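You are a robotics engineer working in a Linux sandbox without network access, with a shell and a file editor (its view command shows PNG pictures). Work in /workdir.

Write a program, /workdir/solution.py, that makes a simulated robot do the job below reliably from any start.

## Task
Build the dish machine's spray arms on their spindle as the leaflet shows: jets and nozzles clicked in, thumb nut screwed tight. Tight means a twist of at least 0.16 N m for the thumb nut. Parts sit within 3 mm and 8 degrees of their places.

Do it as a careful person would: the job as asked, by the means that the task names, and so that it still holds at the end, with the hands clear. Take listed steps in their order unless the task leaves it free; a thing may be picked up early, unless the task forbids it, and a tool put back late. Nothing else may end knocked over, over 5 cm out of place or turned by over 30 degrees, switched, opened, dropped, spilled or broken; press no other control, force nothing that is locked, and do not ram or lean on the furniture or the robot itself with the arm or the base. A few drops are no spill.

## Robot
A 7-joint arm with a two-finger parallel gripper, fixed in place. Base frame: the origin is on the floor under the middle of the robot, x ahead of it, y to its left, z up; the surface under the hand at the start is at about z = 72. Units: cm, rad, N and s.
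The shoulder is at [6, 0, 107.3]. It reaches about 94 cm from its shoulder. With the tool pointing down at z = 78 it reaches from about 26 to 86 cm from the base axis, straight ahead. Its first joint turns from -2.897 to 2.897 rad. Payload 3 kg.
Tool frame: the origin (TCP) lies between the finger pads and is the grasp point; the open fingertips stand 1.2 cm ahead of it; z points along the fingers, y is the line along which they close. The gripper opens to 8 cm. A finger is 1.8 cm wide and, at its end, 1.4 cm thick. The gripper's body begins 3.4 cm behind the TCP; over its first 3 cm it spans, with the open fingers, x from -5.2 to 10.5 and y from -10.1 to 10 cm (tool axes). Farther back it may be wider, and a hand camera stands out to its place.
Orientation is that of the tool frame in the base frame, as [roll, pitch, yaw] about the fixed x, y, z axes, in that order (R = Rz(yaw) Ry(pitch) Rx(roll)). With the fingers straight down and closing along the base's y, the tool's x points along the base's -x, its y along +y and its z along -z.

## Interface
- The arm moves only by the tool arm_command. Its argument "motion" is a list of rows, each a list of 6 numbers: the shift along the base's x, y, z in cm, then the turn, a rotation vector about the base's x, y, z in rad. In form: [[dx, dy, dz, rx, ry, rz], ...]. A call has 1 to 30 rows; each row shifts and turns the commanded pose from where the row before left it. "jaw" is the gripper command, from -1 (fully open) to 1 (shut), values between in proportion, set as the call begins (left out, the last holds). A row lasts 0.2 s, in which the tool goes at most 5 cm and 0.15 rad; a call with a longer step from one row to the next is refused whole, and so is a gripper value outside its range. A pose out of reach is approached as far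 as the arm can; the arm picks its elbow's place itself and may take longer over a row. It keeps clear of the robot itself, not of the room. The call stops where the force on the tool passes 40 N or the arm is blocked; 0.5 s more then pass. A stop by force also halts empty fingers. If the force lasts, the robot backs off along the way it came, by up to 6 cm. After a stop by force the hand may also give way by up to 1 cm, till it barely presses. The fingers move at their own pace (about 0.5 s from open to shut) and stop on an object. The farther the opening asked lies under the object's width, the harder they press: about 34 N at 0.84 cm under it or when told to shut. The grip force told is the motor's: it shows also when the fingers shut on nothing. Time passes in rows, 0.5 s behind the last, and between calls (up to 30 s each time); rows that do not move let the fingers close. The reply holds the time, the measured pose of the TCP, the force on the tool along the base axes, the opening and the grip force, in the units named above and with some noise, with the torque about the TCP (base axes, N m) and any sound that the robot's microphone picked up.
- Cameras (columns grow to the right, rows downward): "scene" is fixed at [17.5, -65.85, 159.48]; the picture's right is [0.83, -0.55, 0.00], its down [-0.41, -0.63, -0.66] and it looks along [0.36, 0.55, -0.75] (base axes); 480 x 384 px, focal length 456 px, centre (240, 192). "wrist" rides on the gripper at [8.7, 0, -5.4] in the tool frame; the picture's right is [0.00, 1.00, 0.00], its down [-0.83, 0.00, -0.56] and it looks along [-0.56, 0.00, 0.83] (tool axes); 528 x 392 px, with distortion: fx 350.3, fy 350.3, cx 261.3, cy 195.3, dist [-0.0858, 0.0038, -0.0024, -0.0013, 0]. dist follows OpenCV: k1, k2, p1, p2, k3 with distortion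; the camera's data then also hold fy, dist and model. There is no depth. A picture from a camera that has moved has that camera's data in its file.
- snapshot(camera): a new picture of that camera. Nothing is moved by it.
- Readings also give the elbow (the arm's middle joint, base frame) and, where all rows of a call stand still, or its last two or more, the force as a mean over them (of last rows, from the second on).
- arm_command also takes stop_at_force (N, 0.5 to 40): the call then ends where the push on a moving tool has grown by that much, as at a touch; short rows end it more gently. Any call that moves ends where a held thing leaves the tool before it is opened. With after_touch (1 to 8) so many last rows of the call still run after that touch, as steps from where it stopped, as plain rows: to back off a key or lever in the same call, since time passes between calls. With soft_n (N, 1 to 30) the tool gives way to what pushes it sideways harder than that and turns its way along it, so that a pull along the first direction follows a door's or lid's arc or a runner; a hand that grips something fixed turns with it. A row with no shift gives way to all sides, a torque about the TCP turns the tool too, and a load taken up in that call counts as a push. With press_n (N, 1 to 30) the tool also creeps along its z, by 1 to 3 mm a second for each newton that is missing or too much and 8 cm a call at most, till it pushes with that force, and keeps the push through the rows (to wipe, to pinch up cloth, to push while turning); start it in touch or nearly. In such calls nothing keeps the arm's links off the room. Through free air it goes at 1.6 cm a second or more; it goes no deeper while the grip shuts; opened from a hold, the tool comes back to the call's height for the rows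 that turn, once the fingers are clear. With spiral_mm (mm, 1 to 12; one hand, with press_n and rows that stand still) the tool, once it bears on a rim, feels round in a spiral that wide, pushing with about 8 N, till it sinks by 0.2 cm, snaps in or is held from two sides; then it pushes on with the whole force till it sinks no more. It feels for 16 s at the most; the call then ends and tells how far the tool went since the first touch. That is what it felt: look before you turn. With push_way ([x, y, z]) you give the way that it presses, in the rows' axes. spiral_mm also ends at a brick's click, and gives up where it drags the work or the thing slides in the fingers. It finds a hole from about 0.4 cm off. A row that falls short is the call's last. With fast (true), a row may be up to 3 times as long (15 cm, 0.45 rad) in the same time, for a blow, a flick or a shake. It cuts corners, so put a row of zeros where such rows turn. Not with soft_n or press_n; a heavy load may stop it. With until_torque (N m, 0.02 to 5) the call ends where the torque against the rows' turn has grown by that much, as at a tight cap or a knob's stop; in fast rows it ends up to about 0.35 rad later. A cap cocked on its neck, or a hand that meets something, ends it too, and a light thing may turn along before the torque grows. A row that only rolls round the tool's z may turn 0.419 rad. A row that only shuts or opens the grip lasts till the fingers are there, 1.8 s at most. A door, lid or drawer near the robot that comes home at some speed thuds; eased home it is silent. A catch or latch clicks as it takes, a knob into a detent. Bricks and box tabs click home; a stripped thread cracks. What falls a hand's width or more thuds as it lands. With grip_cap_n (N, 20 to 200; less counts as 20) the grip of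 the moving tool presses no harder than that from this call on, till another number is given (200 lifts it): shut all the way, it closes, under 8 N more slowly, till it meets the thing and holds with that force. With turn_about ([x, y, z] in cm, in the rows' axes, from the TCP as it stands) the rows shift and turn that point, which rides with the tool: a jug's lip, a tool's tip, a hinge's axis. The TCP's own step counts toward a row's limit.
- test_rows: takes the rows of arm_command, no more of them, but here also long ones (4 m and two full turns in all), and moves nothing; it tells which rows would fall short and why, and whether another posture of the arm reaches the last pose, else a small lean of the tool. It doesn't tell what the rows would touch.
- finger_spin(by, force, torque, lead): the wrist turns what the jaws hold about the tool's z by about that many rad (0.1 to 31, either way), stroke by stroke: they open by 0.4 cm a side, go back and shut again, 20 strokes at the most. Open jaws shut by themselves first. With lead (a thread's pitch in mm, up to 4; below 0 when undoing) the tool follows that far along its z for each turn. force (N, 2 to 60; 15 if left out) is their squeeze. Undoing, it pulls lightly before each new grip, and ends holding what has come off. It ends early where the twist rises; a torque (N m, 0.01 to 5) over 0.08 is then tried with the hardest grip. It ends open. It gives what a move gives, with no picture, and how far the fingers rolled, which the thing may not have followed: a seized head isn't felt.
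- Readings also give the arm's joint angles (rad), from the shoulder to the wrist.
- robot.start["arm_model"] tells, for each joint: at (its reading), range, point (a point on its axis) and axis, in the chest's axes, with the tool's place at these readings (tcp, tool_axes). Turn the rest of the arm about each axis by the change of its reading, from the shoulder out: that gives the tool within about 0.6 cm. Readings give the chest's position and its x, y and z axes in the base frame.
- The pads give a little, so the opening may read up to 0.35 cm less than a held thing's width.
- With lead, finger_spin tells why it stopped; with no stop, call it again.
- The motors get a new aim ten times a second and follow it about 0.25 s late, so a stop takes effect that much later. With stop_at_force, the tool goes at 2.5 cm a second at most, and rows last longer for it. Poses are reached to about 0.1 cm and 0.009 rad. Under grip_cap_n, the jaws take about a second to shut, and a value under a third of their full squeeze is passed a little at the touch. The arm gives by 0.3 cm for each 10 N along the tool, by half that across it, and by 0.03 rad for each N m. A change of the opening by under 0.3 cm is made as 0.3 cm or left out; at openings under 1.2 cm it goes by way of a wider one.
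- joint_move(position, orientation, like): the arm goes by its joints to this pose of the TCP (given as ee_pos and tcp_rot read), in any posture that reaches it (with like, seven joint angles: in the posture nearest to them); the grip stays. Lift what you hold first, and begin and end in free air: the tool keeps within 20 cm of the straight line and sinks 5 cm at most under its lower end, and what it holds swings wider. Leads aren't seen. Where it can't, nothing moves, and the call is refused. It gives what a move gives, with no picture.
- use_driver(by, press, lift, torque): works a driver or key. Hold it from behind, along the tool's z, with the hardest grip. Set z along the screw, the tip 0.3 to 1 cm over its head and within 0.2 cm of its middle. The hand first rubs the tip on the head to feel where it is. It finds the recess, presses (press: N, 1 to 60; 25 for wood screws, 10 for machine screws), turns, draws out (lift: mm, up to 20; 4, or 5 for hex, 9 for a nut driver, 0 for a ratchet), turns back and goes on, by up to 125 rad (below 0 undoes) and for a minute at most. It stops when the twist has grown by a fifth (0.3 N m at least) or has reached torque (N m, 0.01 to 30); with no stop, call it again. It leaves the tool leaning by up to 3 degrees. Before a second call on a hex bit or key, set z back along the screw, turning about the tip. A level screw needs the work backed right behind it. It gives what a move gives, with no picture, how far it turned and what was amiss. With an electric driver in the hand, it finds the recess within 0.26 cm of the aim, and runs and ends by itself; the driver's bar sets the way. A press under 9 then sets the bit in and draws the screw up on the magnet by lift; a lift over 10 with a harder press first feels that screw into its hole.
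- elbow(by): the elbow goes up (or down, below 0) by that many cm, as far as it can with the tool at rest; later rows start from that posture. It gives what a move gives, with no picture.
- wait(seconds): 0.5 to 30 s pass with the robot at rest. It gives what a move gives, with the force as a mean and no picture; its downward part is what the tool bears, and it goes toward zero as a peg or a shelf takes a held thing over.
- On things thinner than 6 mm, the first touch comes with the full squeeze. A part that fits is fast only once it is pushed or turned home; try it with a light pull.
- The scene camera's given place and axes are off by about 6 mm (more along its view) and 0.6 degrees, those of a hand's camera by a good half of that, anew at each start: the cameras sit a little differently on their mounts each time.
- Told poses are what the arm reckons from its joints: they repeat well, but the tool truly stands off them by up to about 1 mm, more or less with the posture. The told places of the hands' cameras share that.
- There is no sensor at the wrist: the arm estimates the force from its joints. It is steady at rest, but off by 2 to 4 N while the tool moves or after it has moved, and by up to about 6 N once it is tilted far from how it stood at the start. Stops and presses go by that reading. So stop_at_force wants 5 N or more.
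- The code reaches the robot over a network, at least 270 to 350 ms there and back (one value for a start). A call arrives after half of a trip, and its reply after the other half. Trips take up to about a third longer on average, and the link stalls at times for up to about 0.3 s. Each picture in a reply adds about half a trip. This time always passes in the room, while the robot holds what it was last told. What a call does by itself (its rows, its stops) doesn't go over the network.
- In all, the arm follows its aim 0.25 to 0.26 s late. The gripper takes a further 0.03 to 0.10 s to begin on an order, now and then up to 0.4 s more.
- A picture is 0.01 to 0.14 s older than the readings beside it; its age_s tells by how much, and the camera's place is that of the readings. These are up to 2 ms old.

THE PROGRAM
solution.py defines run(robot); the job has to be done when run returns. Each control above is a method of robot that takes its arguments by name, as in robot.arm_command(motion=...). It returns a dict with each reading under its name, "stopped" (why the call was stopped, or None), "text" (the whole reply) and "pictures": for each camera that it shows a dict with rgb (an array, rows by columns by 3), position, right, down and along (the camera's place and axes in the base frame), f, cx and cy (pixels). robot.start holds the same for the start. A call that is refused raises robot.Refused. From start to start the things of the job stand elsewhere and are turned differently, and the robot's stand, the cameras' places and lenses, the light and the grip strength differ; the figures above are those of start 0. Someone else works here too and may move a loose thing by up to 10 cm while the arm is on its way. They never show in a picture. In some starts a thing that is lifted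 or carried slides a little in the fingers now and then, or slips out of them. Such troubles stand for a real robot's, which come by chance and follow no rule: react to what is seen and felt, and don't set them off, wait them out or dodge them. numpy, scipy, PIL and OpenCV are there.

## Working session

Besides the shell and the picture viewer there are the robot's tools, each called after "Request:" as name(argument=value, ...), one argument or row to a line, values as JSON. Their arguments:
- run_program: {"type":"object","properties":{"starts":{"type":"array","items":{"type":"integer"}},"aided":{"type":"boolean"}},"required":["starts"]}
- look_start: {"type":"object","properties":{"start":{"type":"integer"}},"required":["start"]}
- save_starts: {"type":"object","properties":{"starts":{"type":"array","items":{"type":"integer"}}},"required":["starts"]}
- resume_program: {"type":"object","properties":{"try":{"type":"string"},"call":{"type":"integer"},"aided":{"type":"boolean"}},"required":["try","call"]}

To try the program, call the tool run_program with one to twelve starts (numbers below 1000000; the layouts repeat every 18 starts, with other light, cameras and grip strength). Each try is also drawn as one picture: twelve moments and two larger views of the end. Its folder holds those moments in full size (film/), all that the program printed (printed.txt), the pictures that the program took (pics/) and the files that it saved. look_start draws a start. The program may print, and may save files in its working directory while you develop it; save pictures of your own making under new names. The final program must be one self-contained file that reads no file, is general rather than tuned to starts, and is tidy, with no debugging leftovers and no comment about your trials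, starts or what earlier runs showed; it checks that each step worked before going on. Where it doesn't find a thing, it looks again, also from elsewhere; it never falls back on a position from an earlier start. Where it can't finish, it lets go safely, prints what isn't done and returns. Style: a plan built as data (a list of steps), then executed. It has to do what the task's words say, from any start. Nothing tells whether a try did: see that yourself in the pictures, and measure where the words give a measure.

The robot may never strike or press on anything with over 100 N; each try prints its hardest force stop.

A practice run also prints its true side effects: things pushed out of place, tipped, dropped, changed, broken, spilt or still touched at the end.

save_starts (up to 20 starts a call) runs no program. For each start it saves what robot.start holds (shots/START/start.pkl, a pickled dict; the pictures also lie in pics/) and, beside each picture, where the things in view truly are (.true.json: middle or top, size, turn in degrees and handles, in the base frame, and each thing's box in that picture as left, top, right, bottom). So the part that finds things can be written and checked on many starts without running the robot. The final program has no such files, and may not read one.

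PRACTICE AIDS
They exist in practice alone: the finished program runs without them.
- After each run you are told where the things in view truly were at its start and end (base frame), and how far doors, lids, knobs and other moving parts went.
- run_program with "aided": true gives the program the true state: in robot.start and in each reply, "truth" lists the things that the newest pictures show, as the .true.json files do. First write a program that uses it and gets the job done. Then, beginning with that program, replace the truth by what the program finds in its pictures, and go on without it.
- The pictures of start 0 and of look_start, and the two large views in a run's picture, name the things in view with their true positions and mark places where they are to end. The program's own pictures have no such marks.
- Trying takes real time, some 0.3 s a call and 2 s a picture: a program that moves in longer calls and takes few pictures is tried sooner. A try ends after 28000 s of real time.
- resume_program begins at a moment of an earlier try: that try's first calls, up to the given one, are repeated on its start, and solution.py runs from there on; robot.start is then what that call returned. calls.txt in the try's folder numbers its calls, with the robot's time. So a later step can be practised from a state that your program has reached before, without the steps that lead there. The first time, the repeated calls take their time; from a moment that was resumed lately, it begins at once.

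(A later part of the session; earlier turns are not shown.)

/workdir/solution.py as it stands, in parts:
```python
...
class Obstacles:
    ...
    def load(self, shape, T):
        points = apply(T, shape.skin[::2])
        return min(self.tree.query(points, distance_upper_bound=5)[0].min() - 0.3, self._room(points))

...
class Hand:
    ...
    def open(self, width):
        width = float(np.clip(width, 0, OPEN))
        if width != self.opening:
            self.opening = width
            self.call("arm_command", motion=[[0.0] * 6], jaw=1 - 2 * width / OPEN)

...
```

Request:
run_program(
  starts=[485,486,487,488,489,490,491,492,493,494,495,496],
)

```text
start 485: the program ran to its end; ended at 1537 s after 646 calls; force stops 0; side effects: none; picture: runs/076_start485/film.png
truly, at the start (base frame, cm): arm bearing middle [30.6, 61.7, 74.4], turned 13.0 degrees; wash arm middle [41.2, 74.1, 73.2], turned -53.0 degrees; arm spacer middle [61.8, 51.7, 73.1], turned 14.0 degrees; rinse arm middle [77.7, 36.1, 73.0], turned 124.0 degrees; thrust washer middle [71.6, 27.8, 74.8], turned -45.0 degrees; red jet middle [10.7, 65.2, 73.0], turned -70.0 degrees; blue jet middle [38.4, 48.3, 73.0], turned -89.0 degrees; blue jet middle [47.6, 38.6, 73.0], turned 109.0 degrees; red jet middle [24.0, 43.8, 73.0], turned -85.0 degrees; rinse nozzle middle [77.8, 20.8, 72.7], turned -57.0 degrees; rinse nozzle middle [42.0, 50.9, 72.7], turned 113.0 degrees; rinse nozzle middle [54.8, 35.5, 72.7], turned -55.0 degrees; rinse nozzle middle [54.0, 30.4, 72.7], turned 19.0 degrees; thumb nut middle [57.9, 45.7, 72.8], turned 159.0 degrees
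truly, at the end (base frame, cm): wash arm middle [51.3, 49.8, 77.7], turned 45.0 degrees; arm spacer middle [51.3, 49.8, 80.0], turned 52.0 degrees; rinse arm middle [51.3, 49.8, 82.1], turned -43.0 degrees; thrust washer middle [51.3, 49.8, 83.3], turned -15.0 degrees; red jet middle [42.5, 41.0, 78.6], turned -134.0 degrees; blue jet middle [55.9, 54.4, 78.6], turned -67.0 degrees; blue jet middle [46.7, 45.2, 78.6], turned -74.0 degrees; red jet middle [60.2, 58.6, 78.6], turned -45.0 degrees; rinse nozzle middle [59.3, 42.2, 82.9], turned -36.0 degrees; rinse nozzle middle [43.3, 57.3, 83.0], turned -177.0 degrees; rinse nozzle middle [47.2, 53.5, 82.9], turned -135.0 degrees; rinse nozzle middle [55.2, 46.0, 82.9], turned -142.0 degrees; thumb nut middle [51.3, 49.8, 84.4], turned 179.0 degrees; nozzle rack middle [66.8, 28.6, 73.3], turned -45.0 degrees; spray arm leaflet middle [75.5, 66.9, 85.3], turned -41.0 degrees; jet rack middle [30.8, 65.2, 73.2], turned -42.0 degrees
Hitch: the arm did not get through: stopped in row 5: the held thing left the tool; the commanded pose is now the measured one
The spray arms are built.

start 486: the program ran to its end; ended at 1559 s after 665 calls; force stops 0; side effects: none; picture: runs/076_start486/film.png
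truly, at the start (base frame, cm): arm bearing middle [52.3, 11.9, 72.5], turned 104.0 degrees; wash arm middle [76.1, 16.5, 73.2], turned -74.0 degrees; arm spacer middle [71.1, -13.4, 73.4], turned 20.0 degrees; rinse arm middle [79.2, -28.4, 73.0], turned -82.0 degrees; thrust washer middle [65.8, -40.5, 74.8], turned -92.0 degrees; red jet middle [59.2, -0.4, 73.0], turned 99.0 degrees; blue jet middle [69.6, -17.7, 73.0], turned -134.0 degrees; blue jet middle [51.2, -6.9, 73.0], turned 3.0 degrees; red jet middle [37.7, 20.1, 73.0], turned 179.0 degrees; rinse nozzle middle [82.7, -10.7, 72.7], turned -169.0 degrees; rinse nozzle middle [51.7, -25.4, 72.7], turned 150.0 degrees; rinse nozzle middle [55.8, -46.4, 72.7], turned 25.0 degrees; rinse nozzle middle [69.4, -48.0, 72.7], turned 120.0 degrees; thumb nut middle [86.5, -31.5, 72.8], turned -93.0 degrees
truly, at the end (base frame, cm): wash arm middle [66.4, -6.0, 77.7], turned -90.0 degrees; arm spacer middle [66.4, -6.0, 80.0], turned -30.0 degrees; rinse arm middle [66.6, -6.0, 82.1], turned -179.0 degrees; thrust washer middle [66.6, -6.0, 83.3], turned -61.0 degrees; red jet middle [66.4, 6.5, 78.6], turned -79.0 degrees; blue jet middle [66.4, 0.5, 78.6], turned 173.0 degrees; blue jet middle [66.5, -12.5, 78.6], turned -112.0 degrees; red jet middle [66.5, -18.5, 78.6], turned -149.0 degrees; rinse nozzle middle [55.6, -6.3, 82.9], turned -164.0 degrees; rinse nozzle middle [72.0, -5.9, 82.9], turned 99.0 degrees; rinse nozzle middle [77.5, -5.8, 82.9], turned 52.0 degrees; rinse nozzle middle [61.1, -6.1, 82.9], turned 49.0 degrees; thumb nut middle [66.5, -6.0, 84.4], turned 37.0 degrees; jet rack middle [60.8, 21.8, 73.2], turned -97.0 degrees; spray arm leaflet middle [96.4, -2.0, 85.3], turned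 -88.0 degrees; nozzle rack middle [63.1, -36.4, 73.3], turned -92.0 degrees
The spray arms are built.

start 487: the program ran to its end; ended at 1637 s after 702 calls; force stops 0; side effects: none; picture: runs/076_start487/film.png
truly, at the start (base frame, cm): arm bearing middle [44.1, -31.8, 74.4], turned -48.0 degrees; wash arm middle [64.1, -46.0, 73.2], turned 59.0 degrees; arm spacer middle [34.9, -40.8, 73.1], turned 50.0 degrees; rinse arm middle [29.8, -79.1, 73.0], turned -108.0 degrees; thrust washer middle [17.2, -63.5, 74.8], turned -127.0 degrees; red jet middle [61.8, -30.4, 73.0], turned 113.0 degrees; blue jet middle [28.7, -41.4, 73.0], turned 79.0 degrees; blue jet middle [38.7, -43.2, 73.0], turned 39.0 degrees; red jet middle [43.3, -50.0, 73.0], turned 47.0 degrees; rinse nozzle middle [41.3, -57.7, 73.3], turned 116.0 degrees; rinse nozzle middle [44.7, -61.6, 72.7], turned -147.0 degrees; rinse nozzle middle [7.0, -77.5, 72.7], turned 15.0 degrees; rinse nozzle middle [31.7, -61.4, 72.7], turned 10.0 degrees; thumb nut middle [34.6, -51.2, 72.9], turned 12.0 degrees; jet rack middle [47.0, -26.7, 73.2], turned -122.0 degrees
truly, at the end (base frame, cm): wash arm middle [39.2, -54.8, 77.7], turned 46.0 degrees; arm spacer middle [39.2, -54.8, 80.0], turned 16.0 degrees; rinse arm middle [39.2, -54.8, 82.1], turned -44.0 degrees; thrust washer middle [39.3, -54.7, 83.3], turned -89.0 degrees; red jet middle [47.9, -45.8, 78.6], turned 42.0 degrees; blue jet middle [43.7, -50.1, 78.6], turned 136.0 degrees; blue jet middle [34.7, -59.4, 78.6], turned 119.0 degrees; red jet middle [30.5, -63.7, 78.6], turned -79.0 degrees; rinse nozzle middle [35.3, -50.9, 82.9], turned 51.0 degrees; rinse nozzle middle [31.3, -47.1, 82.9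], turned 104.0 degrees; rinse nozzle middle [43.1, -58.6, 82.9], turned 119.0 degrees; rinse nozzle middle [47.0, -62.5, 82.9], turned -177.0 degrees; thumb nut middle [39.2, -54.8, 84.4], turned 107.0 degrees; nozzle rack middle [17.4, -58.6, 73.3], turned -127.0 degrees; jet rack middle [47.0, -26.7, 73.2], turned -122.0 degrees; spray arm leaflet middle [57.4, -78.9, 85.3], turned -136.0 degrees
Hitch: the arm did not get through: stopped in row 23: the held thing left the tool; the commanded pose is now the measured one
Hitch: the arm did not get through: stopped in row 7: the held thing left the tool; the commanded pose is now the measured one
Hitch: there is no way to grip the nozzle
Hitch: the arm did not get through: stopped in row 7: the held thing left the tool; the commanded pose is now the measured one
The spray arms are built.

start 488: the program ran to its end; ended at 1398 s after 601 calls; force stops 0; side effects: none; picture: runs/076_start488/film.png
truly, at the start (base frame, cm): arm bearing middle [52.6, 28.2, 72.5], turned -112.0 degrees; wash arm middle [73.4, 14.0, 73.2], turned -89.0 degrees; arm spacer middle [81.5, -1.1, 73.1], turned -102.0 degrees; rinse arm middle [73.4, -36.4, 73.0], turned -92.0 degrees; thrust washer middle [64.7, -43.4, 74.8], turned -67.0 degrees; red jet middle [53.8, -4.2, 73.0], turned -108.0 degrees; blue jet middle [81.1, 19.5, 73.0], turned 87.0 degrees; blue jet middle [63.8, -0.9, 73.0], turned 46.0 degrees; red jet middle [62.5, -22.0, 73.0], turned 46.0 degrees; rinse nozzle middle [57.7, -23.9, 72.7], turned 162.0 degrees; rinse nozzle middle [80.1, -37.3, 72.7], turned -16.0 degrees; rinse nozzle middle [68.4, -17.5, 72.7], turned 12.0 degrees; rinse nozzle middle [74.6, -17.4, 72.7], turned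 166.0 degrees; thumb nut middle [74.7, -12.6, 72.8], turned 170.0 degrees; jet rack middle [62.5, 15.0, 73.2], turned -90.0 degrees
truly, at the end (base frame, cm): wash arm middle [66.6, -11.0, 77.7], turned -90.0 degrees; arm spacer middle [66.5, -11.0, 80.0], turned -61.0 degrees; rinse arm middle [66.5, -11.0, 82.1], turned 0.0 degrees; thrust washer middle [66.5, -11.0, 83.3], turned -39.0 degrees; red jet middle [66.5, -23.5, 78.6], turned -22.0 degrees; blue jet middle [66.5, -17.5, 78.6], turned 178.0 degrees; blue jet middle [66.6, -4.5, 78.6], turned 175.0 degrees; red jet middle [66.7, 1.5, 78.6], turned 123.0 degrees; rinse nozzle middle [72.0, -11.0, 82.9], turned -82.0 degrees; rinse nozzle middle [55.5, -11.1, 82.9], turned 128.0 degrees; rinse nozzle middle [61.1, -11.0, 82.9], turned -49.0 degrees; rinse nozzle middle [77.5, -11.0, 82.9], turned -63.0 degrees; thumb nut middle [66.5, -11.0, 84.4], turned 144.0 degrees; nozzle rack middle [60.6, -40.8, 73.3], turned -67.0 degrees; jet rack middle [62.5, 15.0, 73.2], turned -90.0 degrees; spray arm leaflet middle [95.5, -3.9, 85.3], turned -93.0 degrees
The spray arms are built.

start 489: the program ran to its end; ended at 1675 s after 730 calls; force stops 0; side effects: none; picture: runs/076_start489/film.png
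truly, at the start (base frame, cm): arm bearing middle [58.3, 24.9, 72.5], turned 139.0 degrees; wash arm middle [72.2, 2.8, 73.2], turned 88.0 degrees; arm spacer middle [57.7, -23.8, 73.1], turned 74.0 degrees; rinse arm middle [65.5, -43.4, 73.0], turned -90.0 degrees; thrust washer middle [51.5, -42.6, 74.8], turned -56.0 degrees; red jet middle [46.2, 8.8, 73.0], turned -165.0 degrees; blue jet middle [42.8, -21.7, 73.0], turned 88.0 degrees; blue jet middle [70.9, -20.8, 73.0], turned 168.0 degrees; red jet middle [47.1, -13.1, 73.0], turned -71.0 degrees; rinse nozzle middle [63.7, -10.6, 72.7], turned 61.0 degrees; rinse nozzle middle [73.2, -50.0, 72.7], turned 151.0 degrees; rinse nozzle middle [52.7, -24.4, 72.7], turned 61.0 degrees; rinse nozzle middle [51.2, -57.6, 72.7], turned 144.0 degrees; thumb nut middle [65.6, -21.9, 72.8], turned -12.0 degrees; nozzle rack middle [46.9, -40.8, 73.3], turned -56.0 degrees
truly, at the end (base frame, cm): wash arm middle [61.4, -16.0, 77.7], turned 89.0 degrees; arm spacer middle [61.4, -16.0, 80.0], turned 146.0 degrees; rinse arm middle [61.5, -15.9, 82.1], turned -1.0 degrees; thrust washer middle [61.5, -16.0, 83.3], turned -41.0 degrees; red jet middle [61.3, -28.5, 78.6], turned -90.0 degrees; blue jet middle [61.4, -22.5, 78.6], turned 163.0 degrees; blue jet middle [61.5, -9.5, 78.6], turned -176.0 degrees; red jet middle [61.6, -3.5, 78.6], turned 90.0 degrees; rinse nozzle middle [67.0, -16.0, 82.9], turned -89.0 degrees; rinse nozzle middle [56.0, -15.9, 82.9], turned -86.0 degrees; rinse nozzle middle [72.5, -16.0, 82.9], turned -58.0 degrees; rinse nozzle middle [50.5, -15.8, 82.9], turned 168.0 degrees; thumb nut middle [61.5, -16.0, 84.4], turned -117.0 degrees; nozzle rack middle [46.9, -40.8, 73.3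], turned -56.0 degrees; jet rack middle [57.5, 10.0, 73.2], turned -90.0 degrees; spray arm leaflet middle [90.9, -28.7, 85.3], turned -90.0 degrees
Hitch: the nozzle did not click in
The spray arms are built.

start 490: the program ran to its end; ended at 1371 s after 569 calls; force stops 2, the hardest at 54 N; side effects: none; picture: runs/076_start490/film.png
truly, at the start (base frame, cm): arm bearing middle [56.8, 21.1, 74.4], turned 101.0 degrees; wash arm middle [68.5, 20.0, 73.2], turned -90.0 degrees; arm spacer middle [51.5, -5.0, 73.1], turned 7.0 degrees; rinse arm middle [69.6, -42.7, 73.0], turned -102.0 degrees; thrust washer middle [60.2, -38.3, 74.8], turned -88.0 degrees; red jet middle [76.0, 14.8, 73.0], turned 166.0 degrees; blue jet middle [42.1, 11.6, 73.0], turned -48.0 degrees; blue jet middle [44.4, 24.8, 73.0], turned -64.0 degrees; red jet middle [77.0, -6.1, 73.0], turned 13.0 degrees; rinse nozzle middle [50.5, 3.1, 72.7], turned 129.0 degrees; rinse nozzle middle [65.3, -5.7, 73.3], turned 131.0 degrees; rinse nozzle middle [48.6, -41.1, 72.7], turned 179.0 degrees; rinse nozzle middle [50.5, -24.8, 72.7], turned 164.0 degrees; thumb nut middle [52.0, -32.1, 74.7], turned 40.0 degrees
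truly, at the end (base frame, cm): wash arm middle [61.4, -6.0, 77.7], turned -88.0 degrees; arm spacer middle [61.5, -6.1, 80.0], turned -16.0 degrees; rinse arm middle [61.5, -6.0, 82.1], turned 1.0 degrees; thrust washer middle [61.5, -6.0, 83.3], turned -49.0 degrees; red jet middle [61.1, 6.5, 78.6], turned 91.0 degrees; blue jet middle [61.3, 0.5, 78.6], turned -178.0 degrees; blue jet middle [61.6, -12.5, 78.6], turned -171.0 degrees; red jet middle [61.8, -18.5, 78.6], turned -155.0 degrees; rinse nozzle middle [72.4, -5.8, 82.9], turned 41.0 degrees; rinse nozzle middle [56.0, -6.2, 82.9], turned 104.0 degrees; rinse nozzle middle [50.5, -6.3, 82.9], turned -170.0 degrees; rinse nozzle middle [66.9, -5.9, 82.9], turned 99.0 degrees; thumb nut middle [61.5, -6.0, 84.4], turned 65.0 degrees; nozzle rack middle [57.3, -34.3, 73.3], turned -88.0 degrees; spray arm leaflet middle [91.8, -4.7, 85.3], turned -91.0 degrees; jet rack middle [58.5, 18.1, 73.2], turned -90.0 degrees
Hitch: the arm did not get through: stopped in row 3: the force on the tool passed its limit at 54 N (the readings are from after the stop); the commanded pose is now the measured one
The spray arms are built.

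start 491: the program ran to its end; ended at 1477 s after 646 calls; force stops 0; side effects: none; picture: runs/076_start491/film.png
truly, at the start (base frame, cm): arm bearing middle [50.4, -0.5, 72.5], turned -12.0 degrees; wash arm middle [77.2, 9.6, 73.2], turned 81.0 degrees; arm spacer middle [51.0, 5.0, 73.1], turned 178.0 degrees; rinse arm middle [72.0, -43.1, 73.0], turned -93.0 degrees; thrust washer middle [64.2, -48.6, 74.8], turned -94.0 degrees; red jet middle [45.6, 20.0, 73.0], turned -139.0 degrees; blue jet middle [71.6, -8.4, 73.3], turned 141.0 degrees; blue jet middle [76.8, -19.9, 73.0], turned -133.0 degrees; red jet middle [56.9, 25.9, 73.0], turned -21.0 degrees; rinse nozzle middle [77.2, -27.0, 72.7], turned 19.0 degrees; rinse nozzle middle [52.5, -33.1, 72.7], turned 134.0 degrees; rinse nozzle middle [78.3, -47.2, 72.7], turned -179.0 degrees; rinse nozzle middle [69.7, -24.2, 72.7], turned -157.0 degrees; thumb nut middle [65.5, -35.0, 74.7], turned 33.0 degrees
truly, at the end (base frame, cm): wash arm middle [66.6, -16.0, 77.7], turned 88.0 degrees; arm spacer middle [66.6, -16.0, 80.0], turned -148.0 degrees; rinse arm middle [66.5, -16.0, 82.1], turned -2.0 degrees; thrust washer middle [66.4, -16.0, 83.3], turned -71.0 degrees; red jet middle [66.9, -3.5, 78.6], turned 178.0 degrees; blue jet middle [66.4, -22.5, 78.6], turned -38.0 degrees; blue jet middle [66.7, -9.5, 78.6], turned 141.0 degrees; red jet middle [66.2, -28.5, 78.6], turned -91.0 degrees; rinse nozzle middle [72.0, -16.1, 83.0], turned -86.0 degrees; rinse nozzle middle [61.0, -15.8, 82.9], turned -92.0 degrees; rinse nozzle middle [77.5, -16.3, 82.9], turned -27.0 degrees; rinse nozzle middle [55.5, -15.7, 82.9], turned 167.0 degrees; thumb nut middle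 [66.5, -16.0, 84.4], turned 55.0 degrees; jet rack middle [62.1, 6.7, 73.2], turned -77.0 degrees; spray arm leaflet middle [94.0, -18.6, 85.3], turned -88.0 degrees; nozzle rack middle [61.7, -44.5, 73.3], turned -94.0 degrees
The spray arms are built.

start 492: the program ran to its end; ended at 1701 s after 748 calls; force stops 0; side effects: none; picture: runs/076_start492/film.png
truly, at the start (base frame, cm): arm bearing middle [38.0, 48.4, 72.5], turned 70.0 degrees; wash arm middle [43.6, 69.4, 73.2], turned 135.0 degrees; arm spacer middle [42.0, 53.6, 73.4], turned 44.0 degrees; rinse arm middle [82.3, 39.5, 73.0], turned -44.0 degrees; thrust washer middle [77.3, 27.4, 74.8], turned -58.0 degrees; red jet middle [58.1, 63.4, 73.0], turned 80.0 degrees; blue jet middle [28.1, 50.0, 73.0], turned -51.0 degrees; blue jet middle [65.9, 45.8, 73.0], turned 119.0 degrees; red jet middle [53.9, 56.1, 73.0], turned -73.0 degrees; rinse nozzle middle [61.4, 19.2, 72.7], turned 25.0 degrees; rinse nozzle middle [57.6, 23.3, 72.7], turned 41.0 degrees; rinse nozzle middle [54.6, 26.4, 72.7], turned -159.0 degrees; rinse nozzle middle [71.2, 10.6, 72.7], turned 57.0 degrees; thumb nut middle [63.2, 40.9, 72.8], turned -89.0 degrees
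truly, at the end (base frame, cm): wash arm middle [54.8, 46.4, 77.7], turned 136.0 degrees; arm spacer middle [54.8, 46.4, 80.0], turned -32.0 degrees; rinse arm middle [54.8, 46.4, 82.1], turned -136.0 degrees; thrust washer middle [54.8, 46.3, 83.3], turned -36.0 degrees; red jet middle [63.9, 37.7, 78.6], turned -159.0 degrees; blue jet middle [50.1, 50.9, 78.6], turned -135.0 degrees; blue jet middle [59.5, 41.9, 78.6], turned -102.0 degrees; red jet middle [45.8, 55.0, 78.6], turned -101.0 degrees; rinse nozzle middle [47.0, 38.7, 83.0], turned -128.0 degrees; rinse nozzle middle [58.8, 50.2, 82.8], turned 128.0 degrees; rinse nozzle middle [50.9, 42.5, 83.0], turned 154.0 degrees; rinse nozzle middle [62.7, 54.0, 82.9], turned 102.0 degrees; thumb nut middle [54.8, 46.3, 84.4], turned -127.0 degrees; nozzle rack middle [72.8, 29.3, 73.3], turned -58.0 degrees; spray arm leaflet middle [76.1, 66.0, 85.3], turned -44.0 degrees; jet rack middle [33.6, 61.9, 73.2], turned -45.0 degrees
Hitch: the nozzle did not click in
Hitch: the fingers did not close on the nut as they should
The spray arms are built.

start 493: the program ran to its end; ended at 1380 s after 575 calls; force stops 0; side effects: none; picture: runs/076_start493/film.png
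truly, at the start (base frame, cm): arm bearing middle [73.6, -39.5, 72.5], turned -56.0 degrees; wash arm middle [65.3, -36.8, 73.2], turned -135.0 degrees; arm spacer middle [39.9, -44.4, 73.1], turned -114.0 degrees; rinse arm middle [29.5, -74.6, 73.0], turned -137.0 degrees; thrust washer middle [20.6, -72.0, 74.8], turned -137.0 degrees; red jet middle [50.2, -53.7, 73.0], turned 90.0 degrees; blue jet middle [37.6, -36.3, 73.0], turned 66.0 degrees; blue jet middle [32.7, -38.7, 73.0], turned -130.0 degrees; red jet middle [56.6, -18.1, 73.0], turned -69.0 degrees; rinse nozzle middle [21.7, -48.9, 72.7], turned 32.0 degrees; rinse nozzle middle [32.3, -51.7, 72.7], turned 39.0 degrees; rinse nozzle middle [15.7, -54.7, 72.7], turned 142.0 degrees; rinse nozzle middle [8.4, -62.3, 72.7], turned 47.0 degrees; thumb nut middle [35.1, -59.6, 72.8], turned -121.0 degrees
truly, at the end (base frame, cm): wash arm middle [42.8, -51.3, 77.7], turned -135.0 degrees; arm spacer middle [42.8, -51.3, 80.0], turned -50.0 degrees; rinse arm middle [42.8, -51.2, 82.1], turned -47.0 degrees; thrust washer middle [42.8, -51.3, 83.3], turned -114.0 degrees; red jet middle [33.9, -60.1, 78.6], turned 171.0 degrees; blue jet middle [47.4, -46.8, 78.6], turned 127.0 degrees; blue jet middle [38.2, -55.9, 78.6], turned 82.0 degrees; red jet middle [51.7, -42.5, 78.6], turned 127.0 degrees; rinse nozzle middle [39.0, -47.2, 82.9], turned -137.0 degrees; rinse nozzle middle [46.5, -55.2, 82.9], turned -108.0 degrees; rinse nozzle middle [50.3, -59.2, 82.9], turned -90.0 degrees; rinse nozzle middle [35.3, -43.2, 82.9], turned 118.0 degrees; thumb nut middle [42.8, -51.3, 84.4], turned -129.0 degrees; jet rack middle [58.3, -30.0, 73.2], turned -135.0 degrees; spray arm leaflet middle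 [65.5, -67.2, 85.3], turned -136.0 degrees; nozzle rack middle [21.6, -67.2, 73.3], turned -137.0 degrees
The spray arms are built.

start 494: the program ran to its end; ended at 1337 s after 559 calls; force stops 0; side effects: none; picture: runs/076_start494/film.png
truly, at the start (base frame, cm): arm bearing middle [49.8, 19.1, 72.5], turned 116.0 degrees; wash arm middle [62.7, 5.8, 73.2], turned -170.0 degrees; arm spacer middle [71.7, 15.9, 73.1], turned -65.0 degrees; rinse arm middle [44.5, -27.8, 73.0], turned 64.0 degrees; thrust washer middle [65.3, -31.0, 74.8], turned -90.0 degrees; red jet middle [51.4, 36.7, 73.0], turned 42.0 degrees; blue jet middle [64.4, 38.8, 73.0], turned 125.0 degrees; blue jet middle [76.4, 20.6, 73.0], turned 175.0 degrees; red jet middle [54.1, -2.5, 73.0], turned 149.0 degrees; rinse nozzle middle [54.8, -7.7, 72.7], turned -125.0 degrees; rinse nozzle middle [70.7, -14.3, 72.7], turned 0.0 degrees; rinse nozzle middle [78.0, -21.4, 72.7], turned -86.0 degrees; rinse nozzle middle [72.7, -33.6, 72.7], turned 71.0 degrees; thumb nut middle [68.4, -39.9, 72.8], turned -30.0 degrees
truly, at the end (base frame, cm): wash arm middle [66.4, -1.0, 77.7], turned 91.0 degrees; arm spacer middle [66.4, -1.0, 80.0], turned -115.0 degrees; rinse arm middle [66.5, -1.0, 82.1], turned -178.0 degrees; thrust washer middle [66.5, -1.0, 83.3], turned -49.0 degrees; red jet middle [66.7, -13.5, 78.6], turned -179.0 degrees; blue jet middle [66.3, 5.5, 78.6], turned 173.0 degrees; blue jet middle [66.6, -7.5, 78.6], turned -170.0 degrees; red jet middle [66.2, 11.5, 78.6], turned 108.0 degrees; rinse nozzle middle [77.5, -0.7, 82.9], turned 68.0 degrees; rinse nozzle middle [61.0, -1.2, 82.9], turned -133.0 degrees; rinse nozzle middle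 [72.0, -0.8, 82.9], turned 36.0 degrees; rinse nozzle middle [55.5, -1.4, 82.9], turned -177.0 degrees; thumb nut middle [66.5, -1.0, 84.4], turned 14.0 degrees; spray arm leaflet middle [91.4, -9.9, 85.3], turned -87.0 degrees; nozzle rack middle [62.5, -27.0, 73.3], turned -90.0 degrees; jet rack middle [62.5, 25.0, 73.2], turned -90.0 degrees
Hitch: the arm did not get through: stopped in row 6: the held thing left the tool; the commanded pose is now the measured one
The spray arms are built.

start 495: the program ran to its end; ended at 1344 s after 560 calls; force stops 0; side effects: none; picture: runs/076_start495/film.png
truly, at the start (base frame, cm): arm bearing middle [44.3, 64.9, 72.5], turned -53.0 degrees; wash arm middle [44.7, 75.9, 73.2], turned 135.0 degrees; arm spacer middle [36.3, 58.9, 75.0], turned -33.0 degrees; rinse arm middle [75.3, 42.8, 73.0], turned 150.0 degrees; thrust washer middle [71.6, 27.8, 74.8], turned -45.0 degrees; red jet middle [14.0, 67.4, 73.0], turned 145.0 degrees; blue jet middle [46.7, 57.2, 73.0], turned 118.0 degrees; blue jet middle [41.9, 54.2, 73.0], turned -8.0 degrees; red jet middle [23.2, 55.3, 73.0], turned -92.0 degrees; rinse nozzle middle [74.9, 31.6, 72.7], turned -170.0 degrees; rinse nozzle middle [59.8, 21.8, 72.7], turned -156.0 degrees; rinse nozzle middle [81.2, 25.2, 72.7], turned 10.0 degrees; rinse nozzle middle [60.0, 39.6, 72.7], turned 32.0 degrees; thumb nut middle [68.4, 17.7, 73.4], turned -8.0 degrees
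truly, at the end (base frame, cm): wash arm middle [51.3, 49.9, 77.7], turned 137.0 degrees; arm spacer middle [51.3, 49.9, 80.0], turned -103.0 degrees; rinse arm middle [51.3, 49.8, 82.1], turned -135.0 degrees; thrust washer middle [51.2, 49.8, 83.3], turned -15.0 degrees; red jet middle [42.2, 58.4, 78.6], turned 137.0 degrees; blue jet middle [46.5, 54.3, 78.6], turned -141.0 degrees; blue jet middle [56.1, 45.5, 78.6], turned -150.0 degrees; red jet middle [60.4, 41.4, 78.6], turned -132.0 degrees; rinse nozzle middle [55.2, 53.6, 82.9], turned 136.0 degrees; rinse nozzle middle [59.1, 57.5, 82.9], turned 96.0 degrees; rinse nozzle middle [43.5, 42.0, 82.9], turned -135.0 degrees; rinse nozzle middle [47.4, 45.9, 82.9], turned 88.0 degrees; thumb nut middle [51.3, 49.9, 84.4], turned 140.0 degrees; nozzle rack middle [66.8, 28.7, 73.3], turned -45.0 degrees; spray arm leaflet middle [70.4, 71.6, 85.3], turned -47.0 degrees; jet rack middle [31.7, 66.9, 73.2], turned -27.0 degrees
Hitch: the bearing is not where it was
The spray arms are built.

start 496: the program ran to its end; ended at 1538 s after 717 calls; force stops 0; side effects: wa jet1 on the floor; picture: runs/076_start496/film.png
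truly, at the start (base frame, cm): arm bearing middle [47.4, 74.9, 72.5], turned -6.0 degrees; wash arm middle [19.1, 62.9, 73.2], turned 45.0 degrees; arm spacer middle [23.1, 56.3, 73.1], turned 13.0 degrees; rinse arm middle [56.0, 35.7, 73.0], turned -179.0 degrees; thrust washer middle [78.7, 20.7, 74.8], turned -45.0 degrees; red jet middle [40.5, 40.1, 73.0], turned -55.0 degrees; blue jet middle [43.9, 65.3, 73.0], turned 14.0 degrees; blue jet middle [51.4, 62.6, 73.0], turned -40.0 degrees; red jet middle [55.9, 55.7, 73.0], turned -113.0 degrees; rinse nozzle middle [79.8, 31.5, 72.7], turned -38.0 degrees; rinse nozzle middle [84.8, 32.3, 72.7], turned 14.0 degrees; rinse nozzle middle [67.5, 43.5, 72.7], turned -103.0 degrees; rinse nozzle middle [76.0, 7.7, 72.7], turned -133.0 degrees; thumb nut middle [73.7, 31.2, 73.4], turned -117.0 degrees; jet rack middle [37.1, 58.3, 73.2], turned -45.0 degrees
truly, at the end (base frame, cm): wash arm middle [58.3, 42.8, 77.7], turned 6.0 degrees; arm spacer middle [23.1, 56.3, 73.1], turned 13.0 degrees; rinse arm middle [45.9, 16.2, 73.0], turned -57.0 degrees; thrust washer middle [78.7, 20.7, 74.8], turned -45.0 degrees; red jet middle [70.7, 44.1, 78.6], turned 110.0 degrees; blue jet middle [64.7, 43.5, 78.6], turned -73.0 degrees; red jet middle [45.8, 41.5, 78.6], turned -97.0 degrees; rinse nozzle middle [67.1, 10.8, 72.8], turned -90.0 degrees; rinse nozzle middle [87.4, 6.8, 72.8], turned -120.0 degrees; rinse nozzle middle [66.3, 4.8, 72.8], turned -90.0 degrees; rinse nozzle middle [76.0, 7.7, 72.7], turned -133.0 degrees; thumb nut middle [74.0, -3.1, 72.8], turned -104.0 degrees; nozzle rack middle [73.9, 21.6, 73.3], turned -45.0 degrees; spray arm leaflet middle [77.1, 58.5, 85.3], turned -46.0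 degrees
Hitch: the arm did not get through: stopped in row 14: the held thing left the tool; the commanded pose is now the measured one
Hitch: the arm did not get through: stopped in row 12: the held thing left the tool; the commanded pose is now the measured one
Hitch: not found: blue jet
Hitch: not found: blue jet
Hitch: not found: blue jet
Hitch: not found: blue jet
Hitch: not found: blue jet
Hitch: not found: blue jet
Hitch: not found: blue jet
Hitch: not found: blue jet
Hitch: not found: blue jet
Not done: second blue jet in an inner socket; spacer on the spindle; rinse arm on the spindle; first nozzle in the rinse arm; second nozzle in the rinse arm; third nozzle in the rinse arm; fourth nozzle in the rinse arm; arms crossed; washer on the spindle; thumb nut screwed tight; arms still crossed
```

```bash
cd /workdir; cmp solution.py final_076.py && cmp solution.py runs/076_start496/solution.py && echo "solution.py is the file that was tried"; grep -nE "truth|pickle|json|[^._a-z]open\(|TEST|start [0-9]+|trial" solution.py | grep -v "def open"; grep -n "^import\|^from" solution.py; grep -c "left the tool\|slipped" runs/076_start*/printed.txt; python - <<'E'
import json,glob,numpy as np
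fs=sorted(glob.glob('/workdir/runs/076_start496/pics/*wrist.json'))
for f in fs:
    n=int(f.split('/')[-1][:3])
    j=json.load(open(f)); r,d,a,p=[np.array(j[k]) for k in('right','down','along','position')]
    z=-0.56*d+0.83*a; x=-0.83*d-0.56*a; t=p-8.7*x+5.4*z
    if n<480: print(n,np.round(t).astype(int),end='; ')
E
```

```text
solution.py is the file that was tried
1347:SIDEWAYS, FLATTEST = -75 * DEG, -82.5 * DEG
1434:        return np.where((proud > 0.1) & (cost < 0.7) & (pitch > FLATTEST - lenient), cost, np.inf)
6:import contextlib
7:import copy
8:import itertools
9:import math
10:from dataclasses import dataclass
11:from operator import itemgetter
13:import cv2
14:import numpy as np
15:from numpy.linalg import inv, norm
16:from scipy.spatial import cKDTree
17:from scipy.spatial.transform import Rotation
runs/076_start485/printed.txt:1
runs/076_start486/printed.txt:0
runs/076_start487/printed.txt:3
runs/076_start488/printed.txt:0
runs/076_start489/printed.txt:0
runs/076_start490/printed.txt:0
runs/076_start491/printed.txt:0
runs/076_start492/printed.txt:0
runs/076_start493/printed.txt:0
runs/076_start494/printed.txt:1
runs/076_start495/printed.txt:0
runs/076_start496/printed.txt:2
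0 [ 37  42 106]; 2 [ 46  13 104]; 5 [ 35  33 104]; 7 [ 16  45 104]; 10 [ 27  63 104]; 12 [ 50  46 104]; 15 [ 64  22 104]; 18 [51 42 91]; 20 [55 36 91]; 24 [41 40 83]; 27 [41 40 77]; 33 [41 40 78]; 36 [29 45 78]; 45 [56 55 83]; 47 [56 56 77]; 54 [56 55 79]; 56 [59 14 77]; 66 [51 62 83]; 69 [51 63 77]; 77 [51 62 79]; 79 [28 52 78]; 88 [56 36 84]; 90 [56 36 78]; 96 [56 36 79]; 99 [46 16 78]; 107 [68 44 83]; 109 [68 44 77]; 115 [68 44 78]; 118 [66  5 77]; 126 [80 31 83]; 129 [80 32 77]; 136 [80 32 78]; 138 [67 12 77]; 146 [84 32 84]; 148 [84 32 77]; 152 [85 33 77]; 155 [84 32 77]; 161 [84 32 79]; 163 [87  7 78]; 171 [74 31 86]; 174 [74 32 86]; 176 [71 30 85]; 180 [74 31 84]; 182 [74 31 77]; 187 [74 31 79]; 190 [74 -3 78]; 199 [47 75 84]; 201 [47 75 77]; 206 [47 75 79]; 208 [58 43 89]; 216 [58 43 89]; 222 [19 63 84]; 224 [19 63 77]; 229 [19 63 78]; 231 [59 35 88]; 233 [58 43 88]; 241 [58 43 89]; 244 [45 66 84]; 246 [45 66 77]; 252 [45 66 79]; 257 [28 51 84]; 259 [27 51 77]; 265 [27 51 79]; 268 [65 38 84]; 270 [65 38 81]; 281 [65 43 80]; 296 [66 37 83]; 300 [58 14 84]; 302 [59 15 78]; 307 [58 15 79]; 314 [41 41 84]; 316 [40 41 81]; 327 [45 42 79]; 340 [40 41 83]; 343 [29 44 84]; 345 [29 44 77]; 350 [29 44 79]; 356 [31 41 96]; 358 [42 39 96]; 360 [54 49 96]; 363 [39 59 97]; 365 [16 43 96]; 367 [32 24 96]; 371 [ 45  18 104]; 373 [ 31  36 104]; 375 [ 11  47 104]; 377 [ 20  65 104]; 379 [ 44  51 104]; 381 [ 61  29 104]; 383 [ 64 -16 104]; 388 [ 41 -15 104]; 390 [ 35  10 104]; 393 [ 22  28 104]; 395 [  1  44 104]; 397 [  9  65 104]; 399 [ 51  57 104]; 401 [ 71  26 104]; 403 [44 49 85]; 407 [45 49 85]; 409 [46 51 85]; 413 [44 49 84]; 416 [44 49 77]; 422 [44 49 79]; 424 [29 45 78]; 431 [29 44 84]; 434 [28 45 77]; 439 [28 45 79]; 441 [71 39 84]; 443 [71 39 81]; 455 [71 43 79]; 466 [72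 38 83]; 469 [30 44 96]; 471 [39 37 96]; 473 [54 29 92]; 475 [39 59 97]; 477 [15 43 96]; 479 [32 24 96]; 
```

View /workdir/runs/076_start496/film.png

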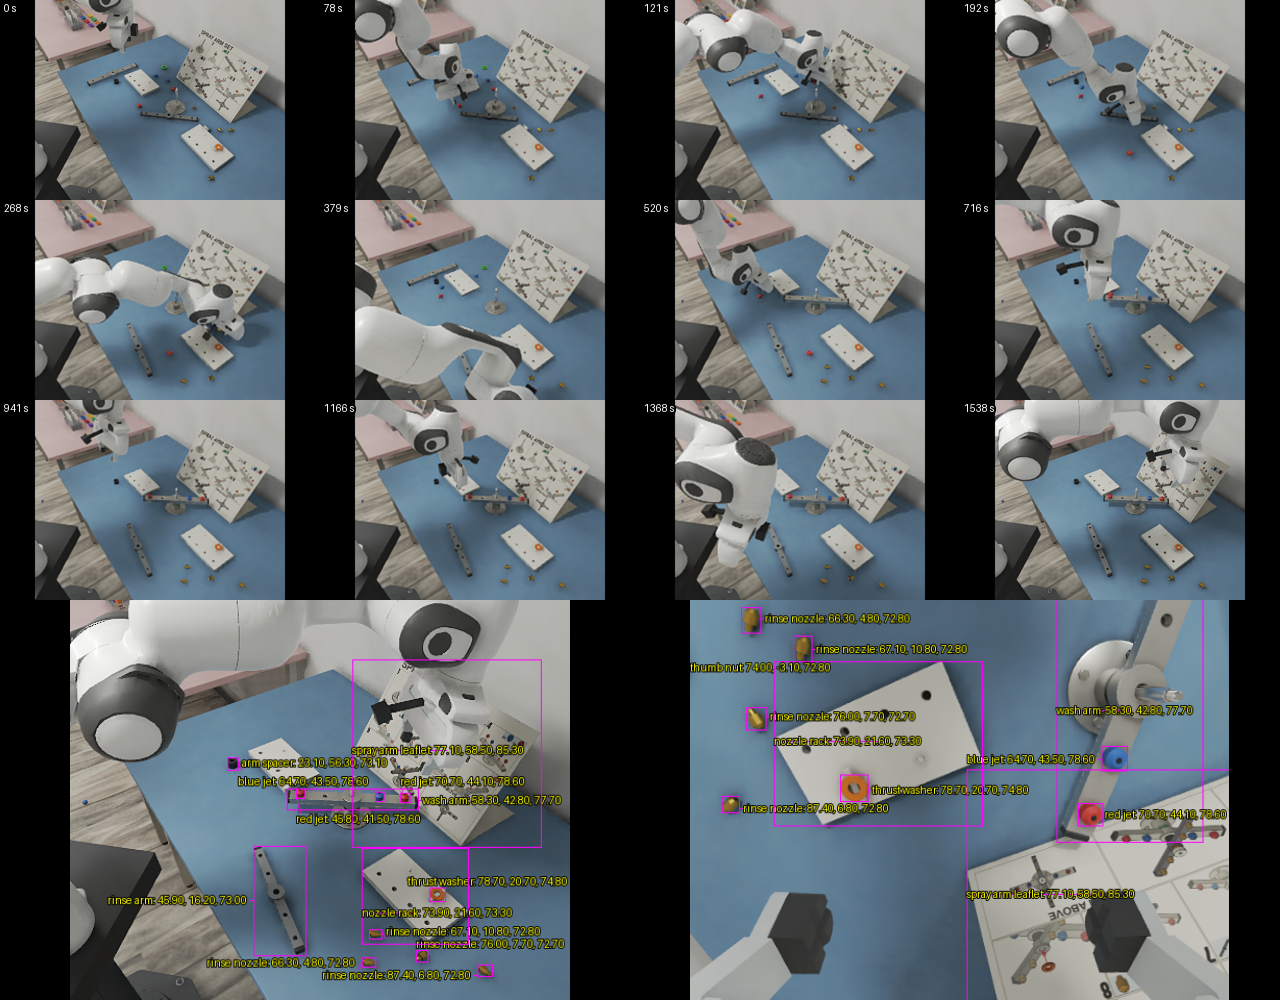

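View /workdir/runs/076_start490/film.png

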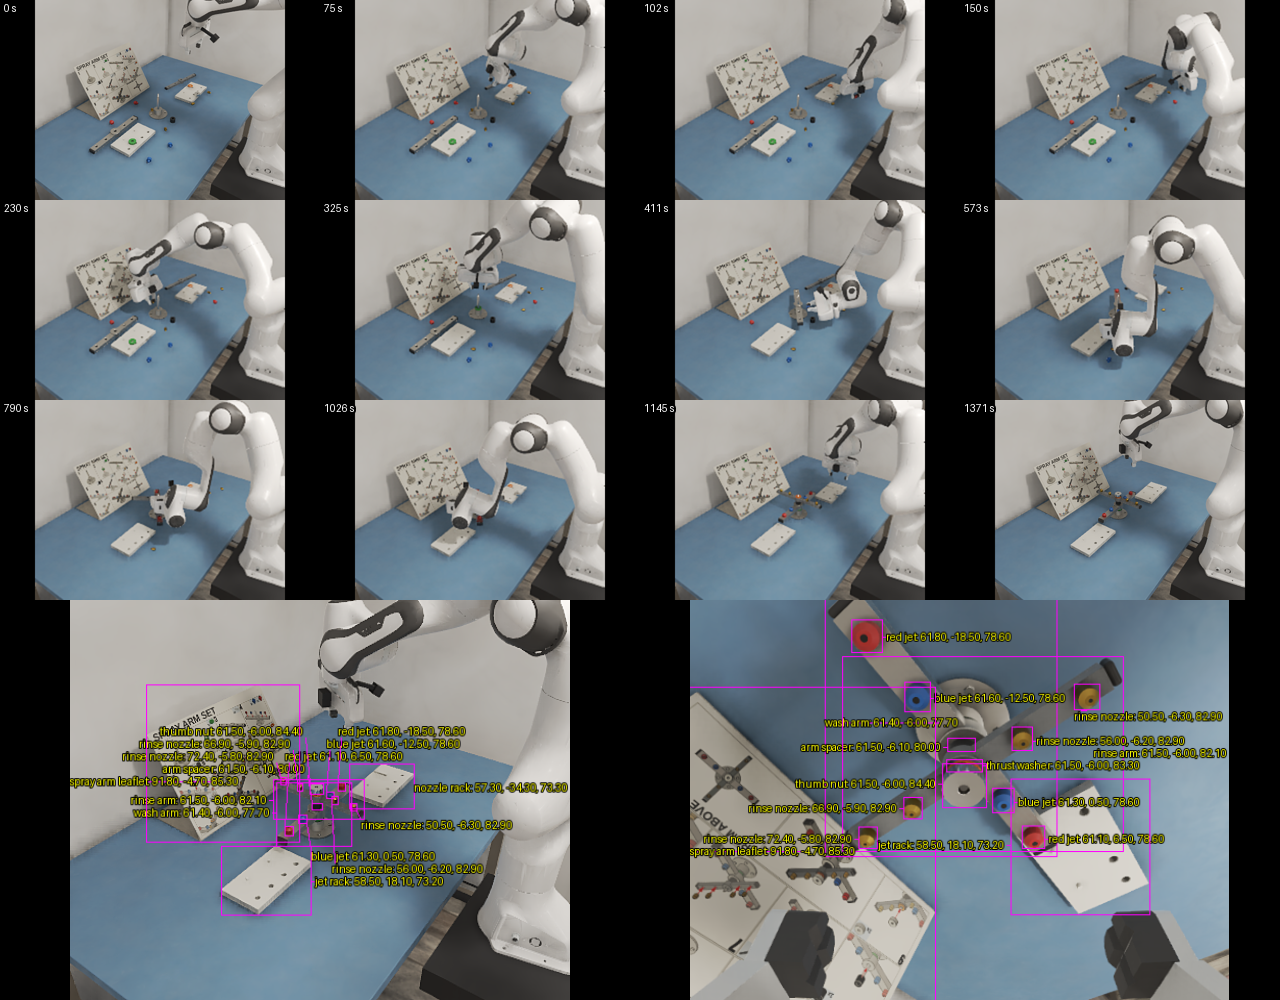

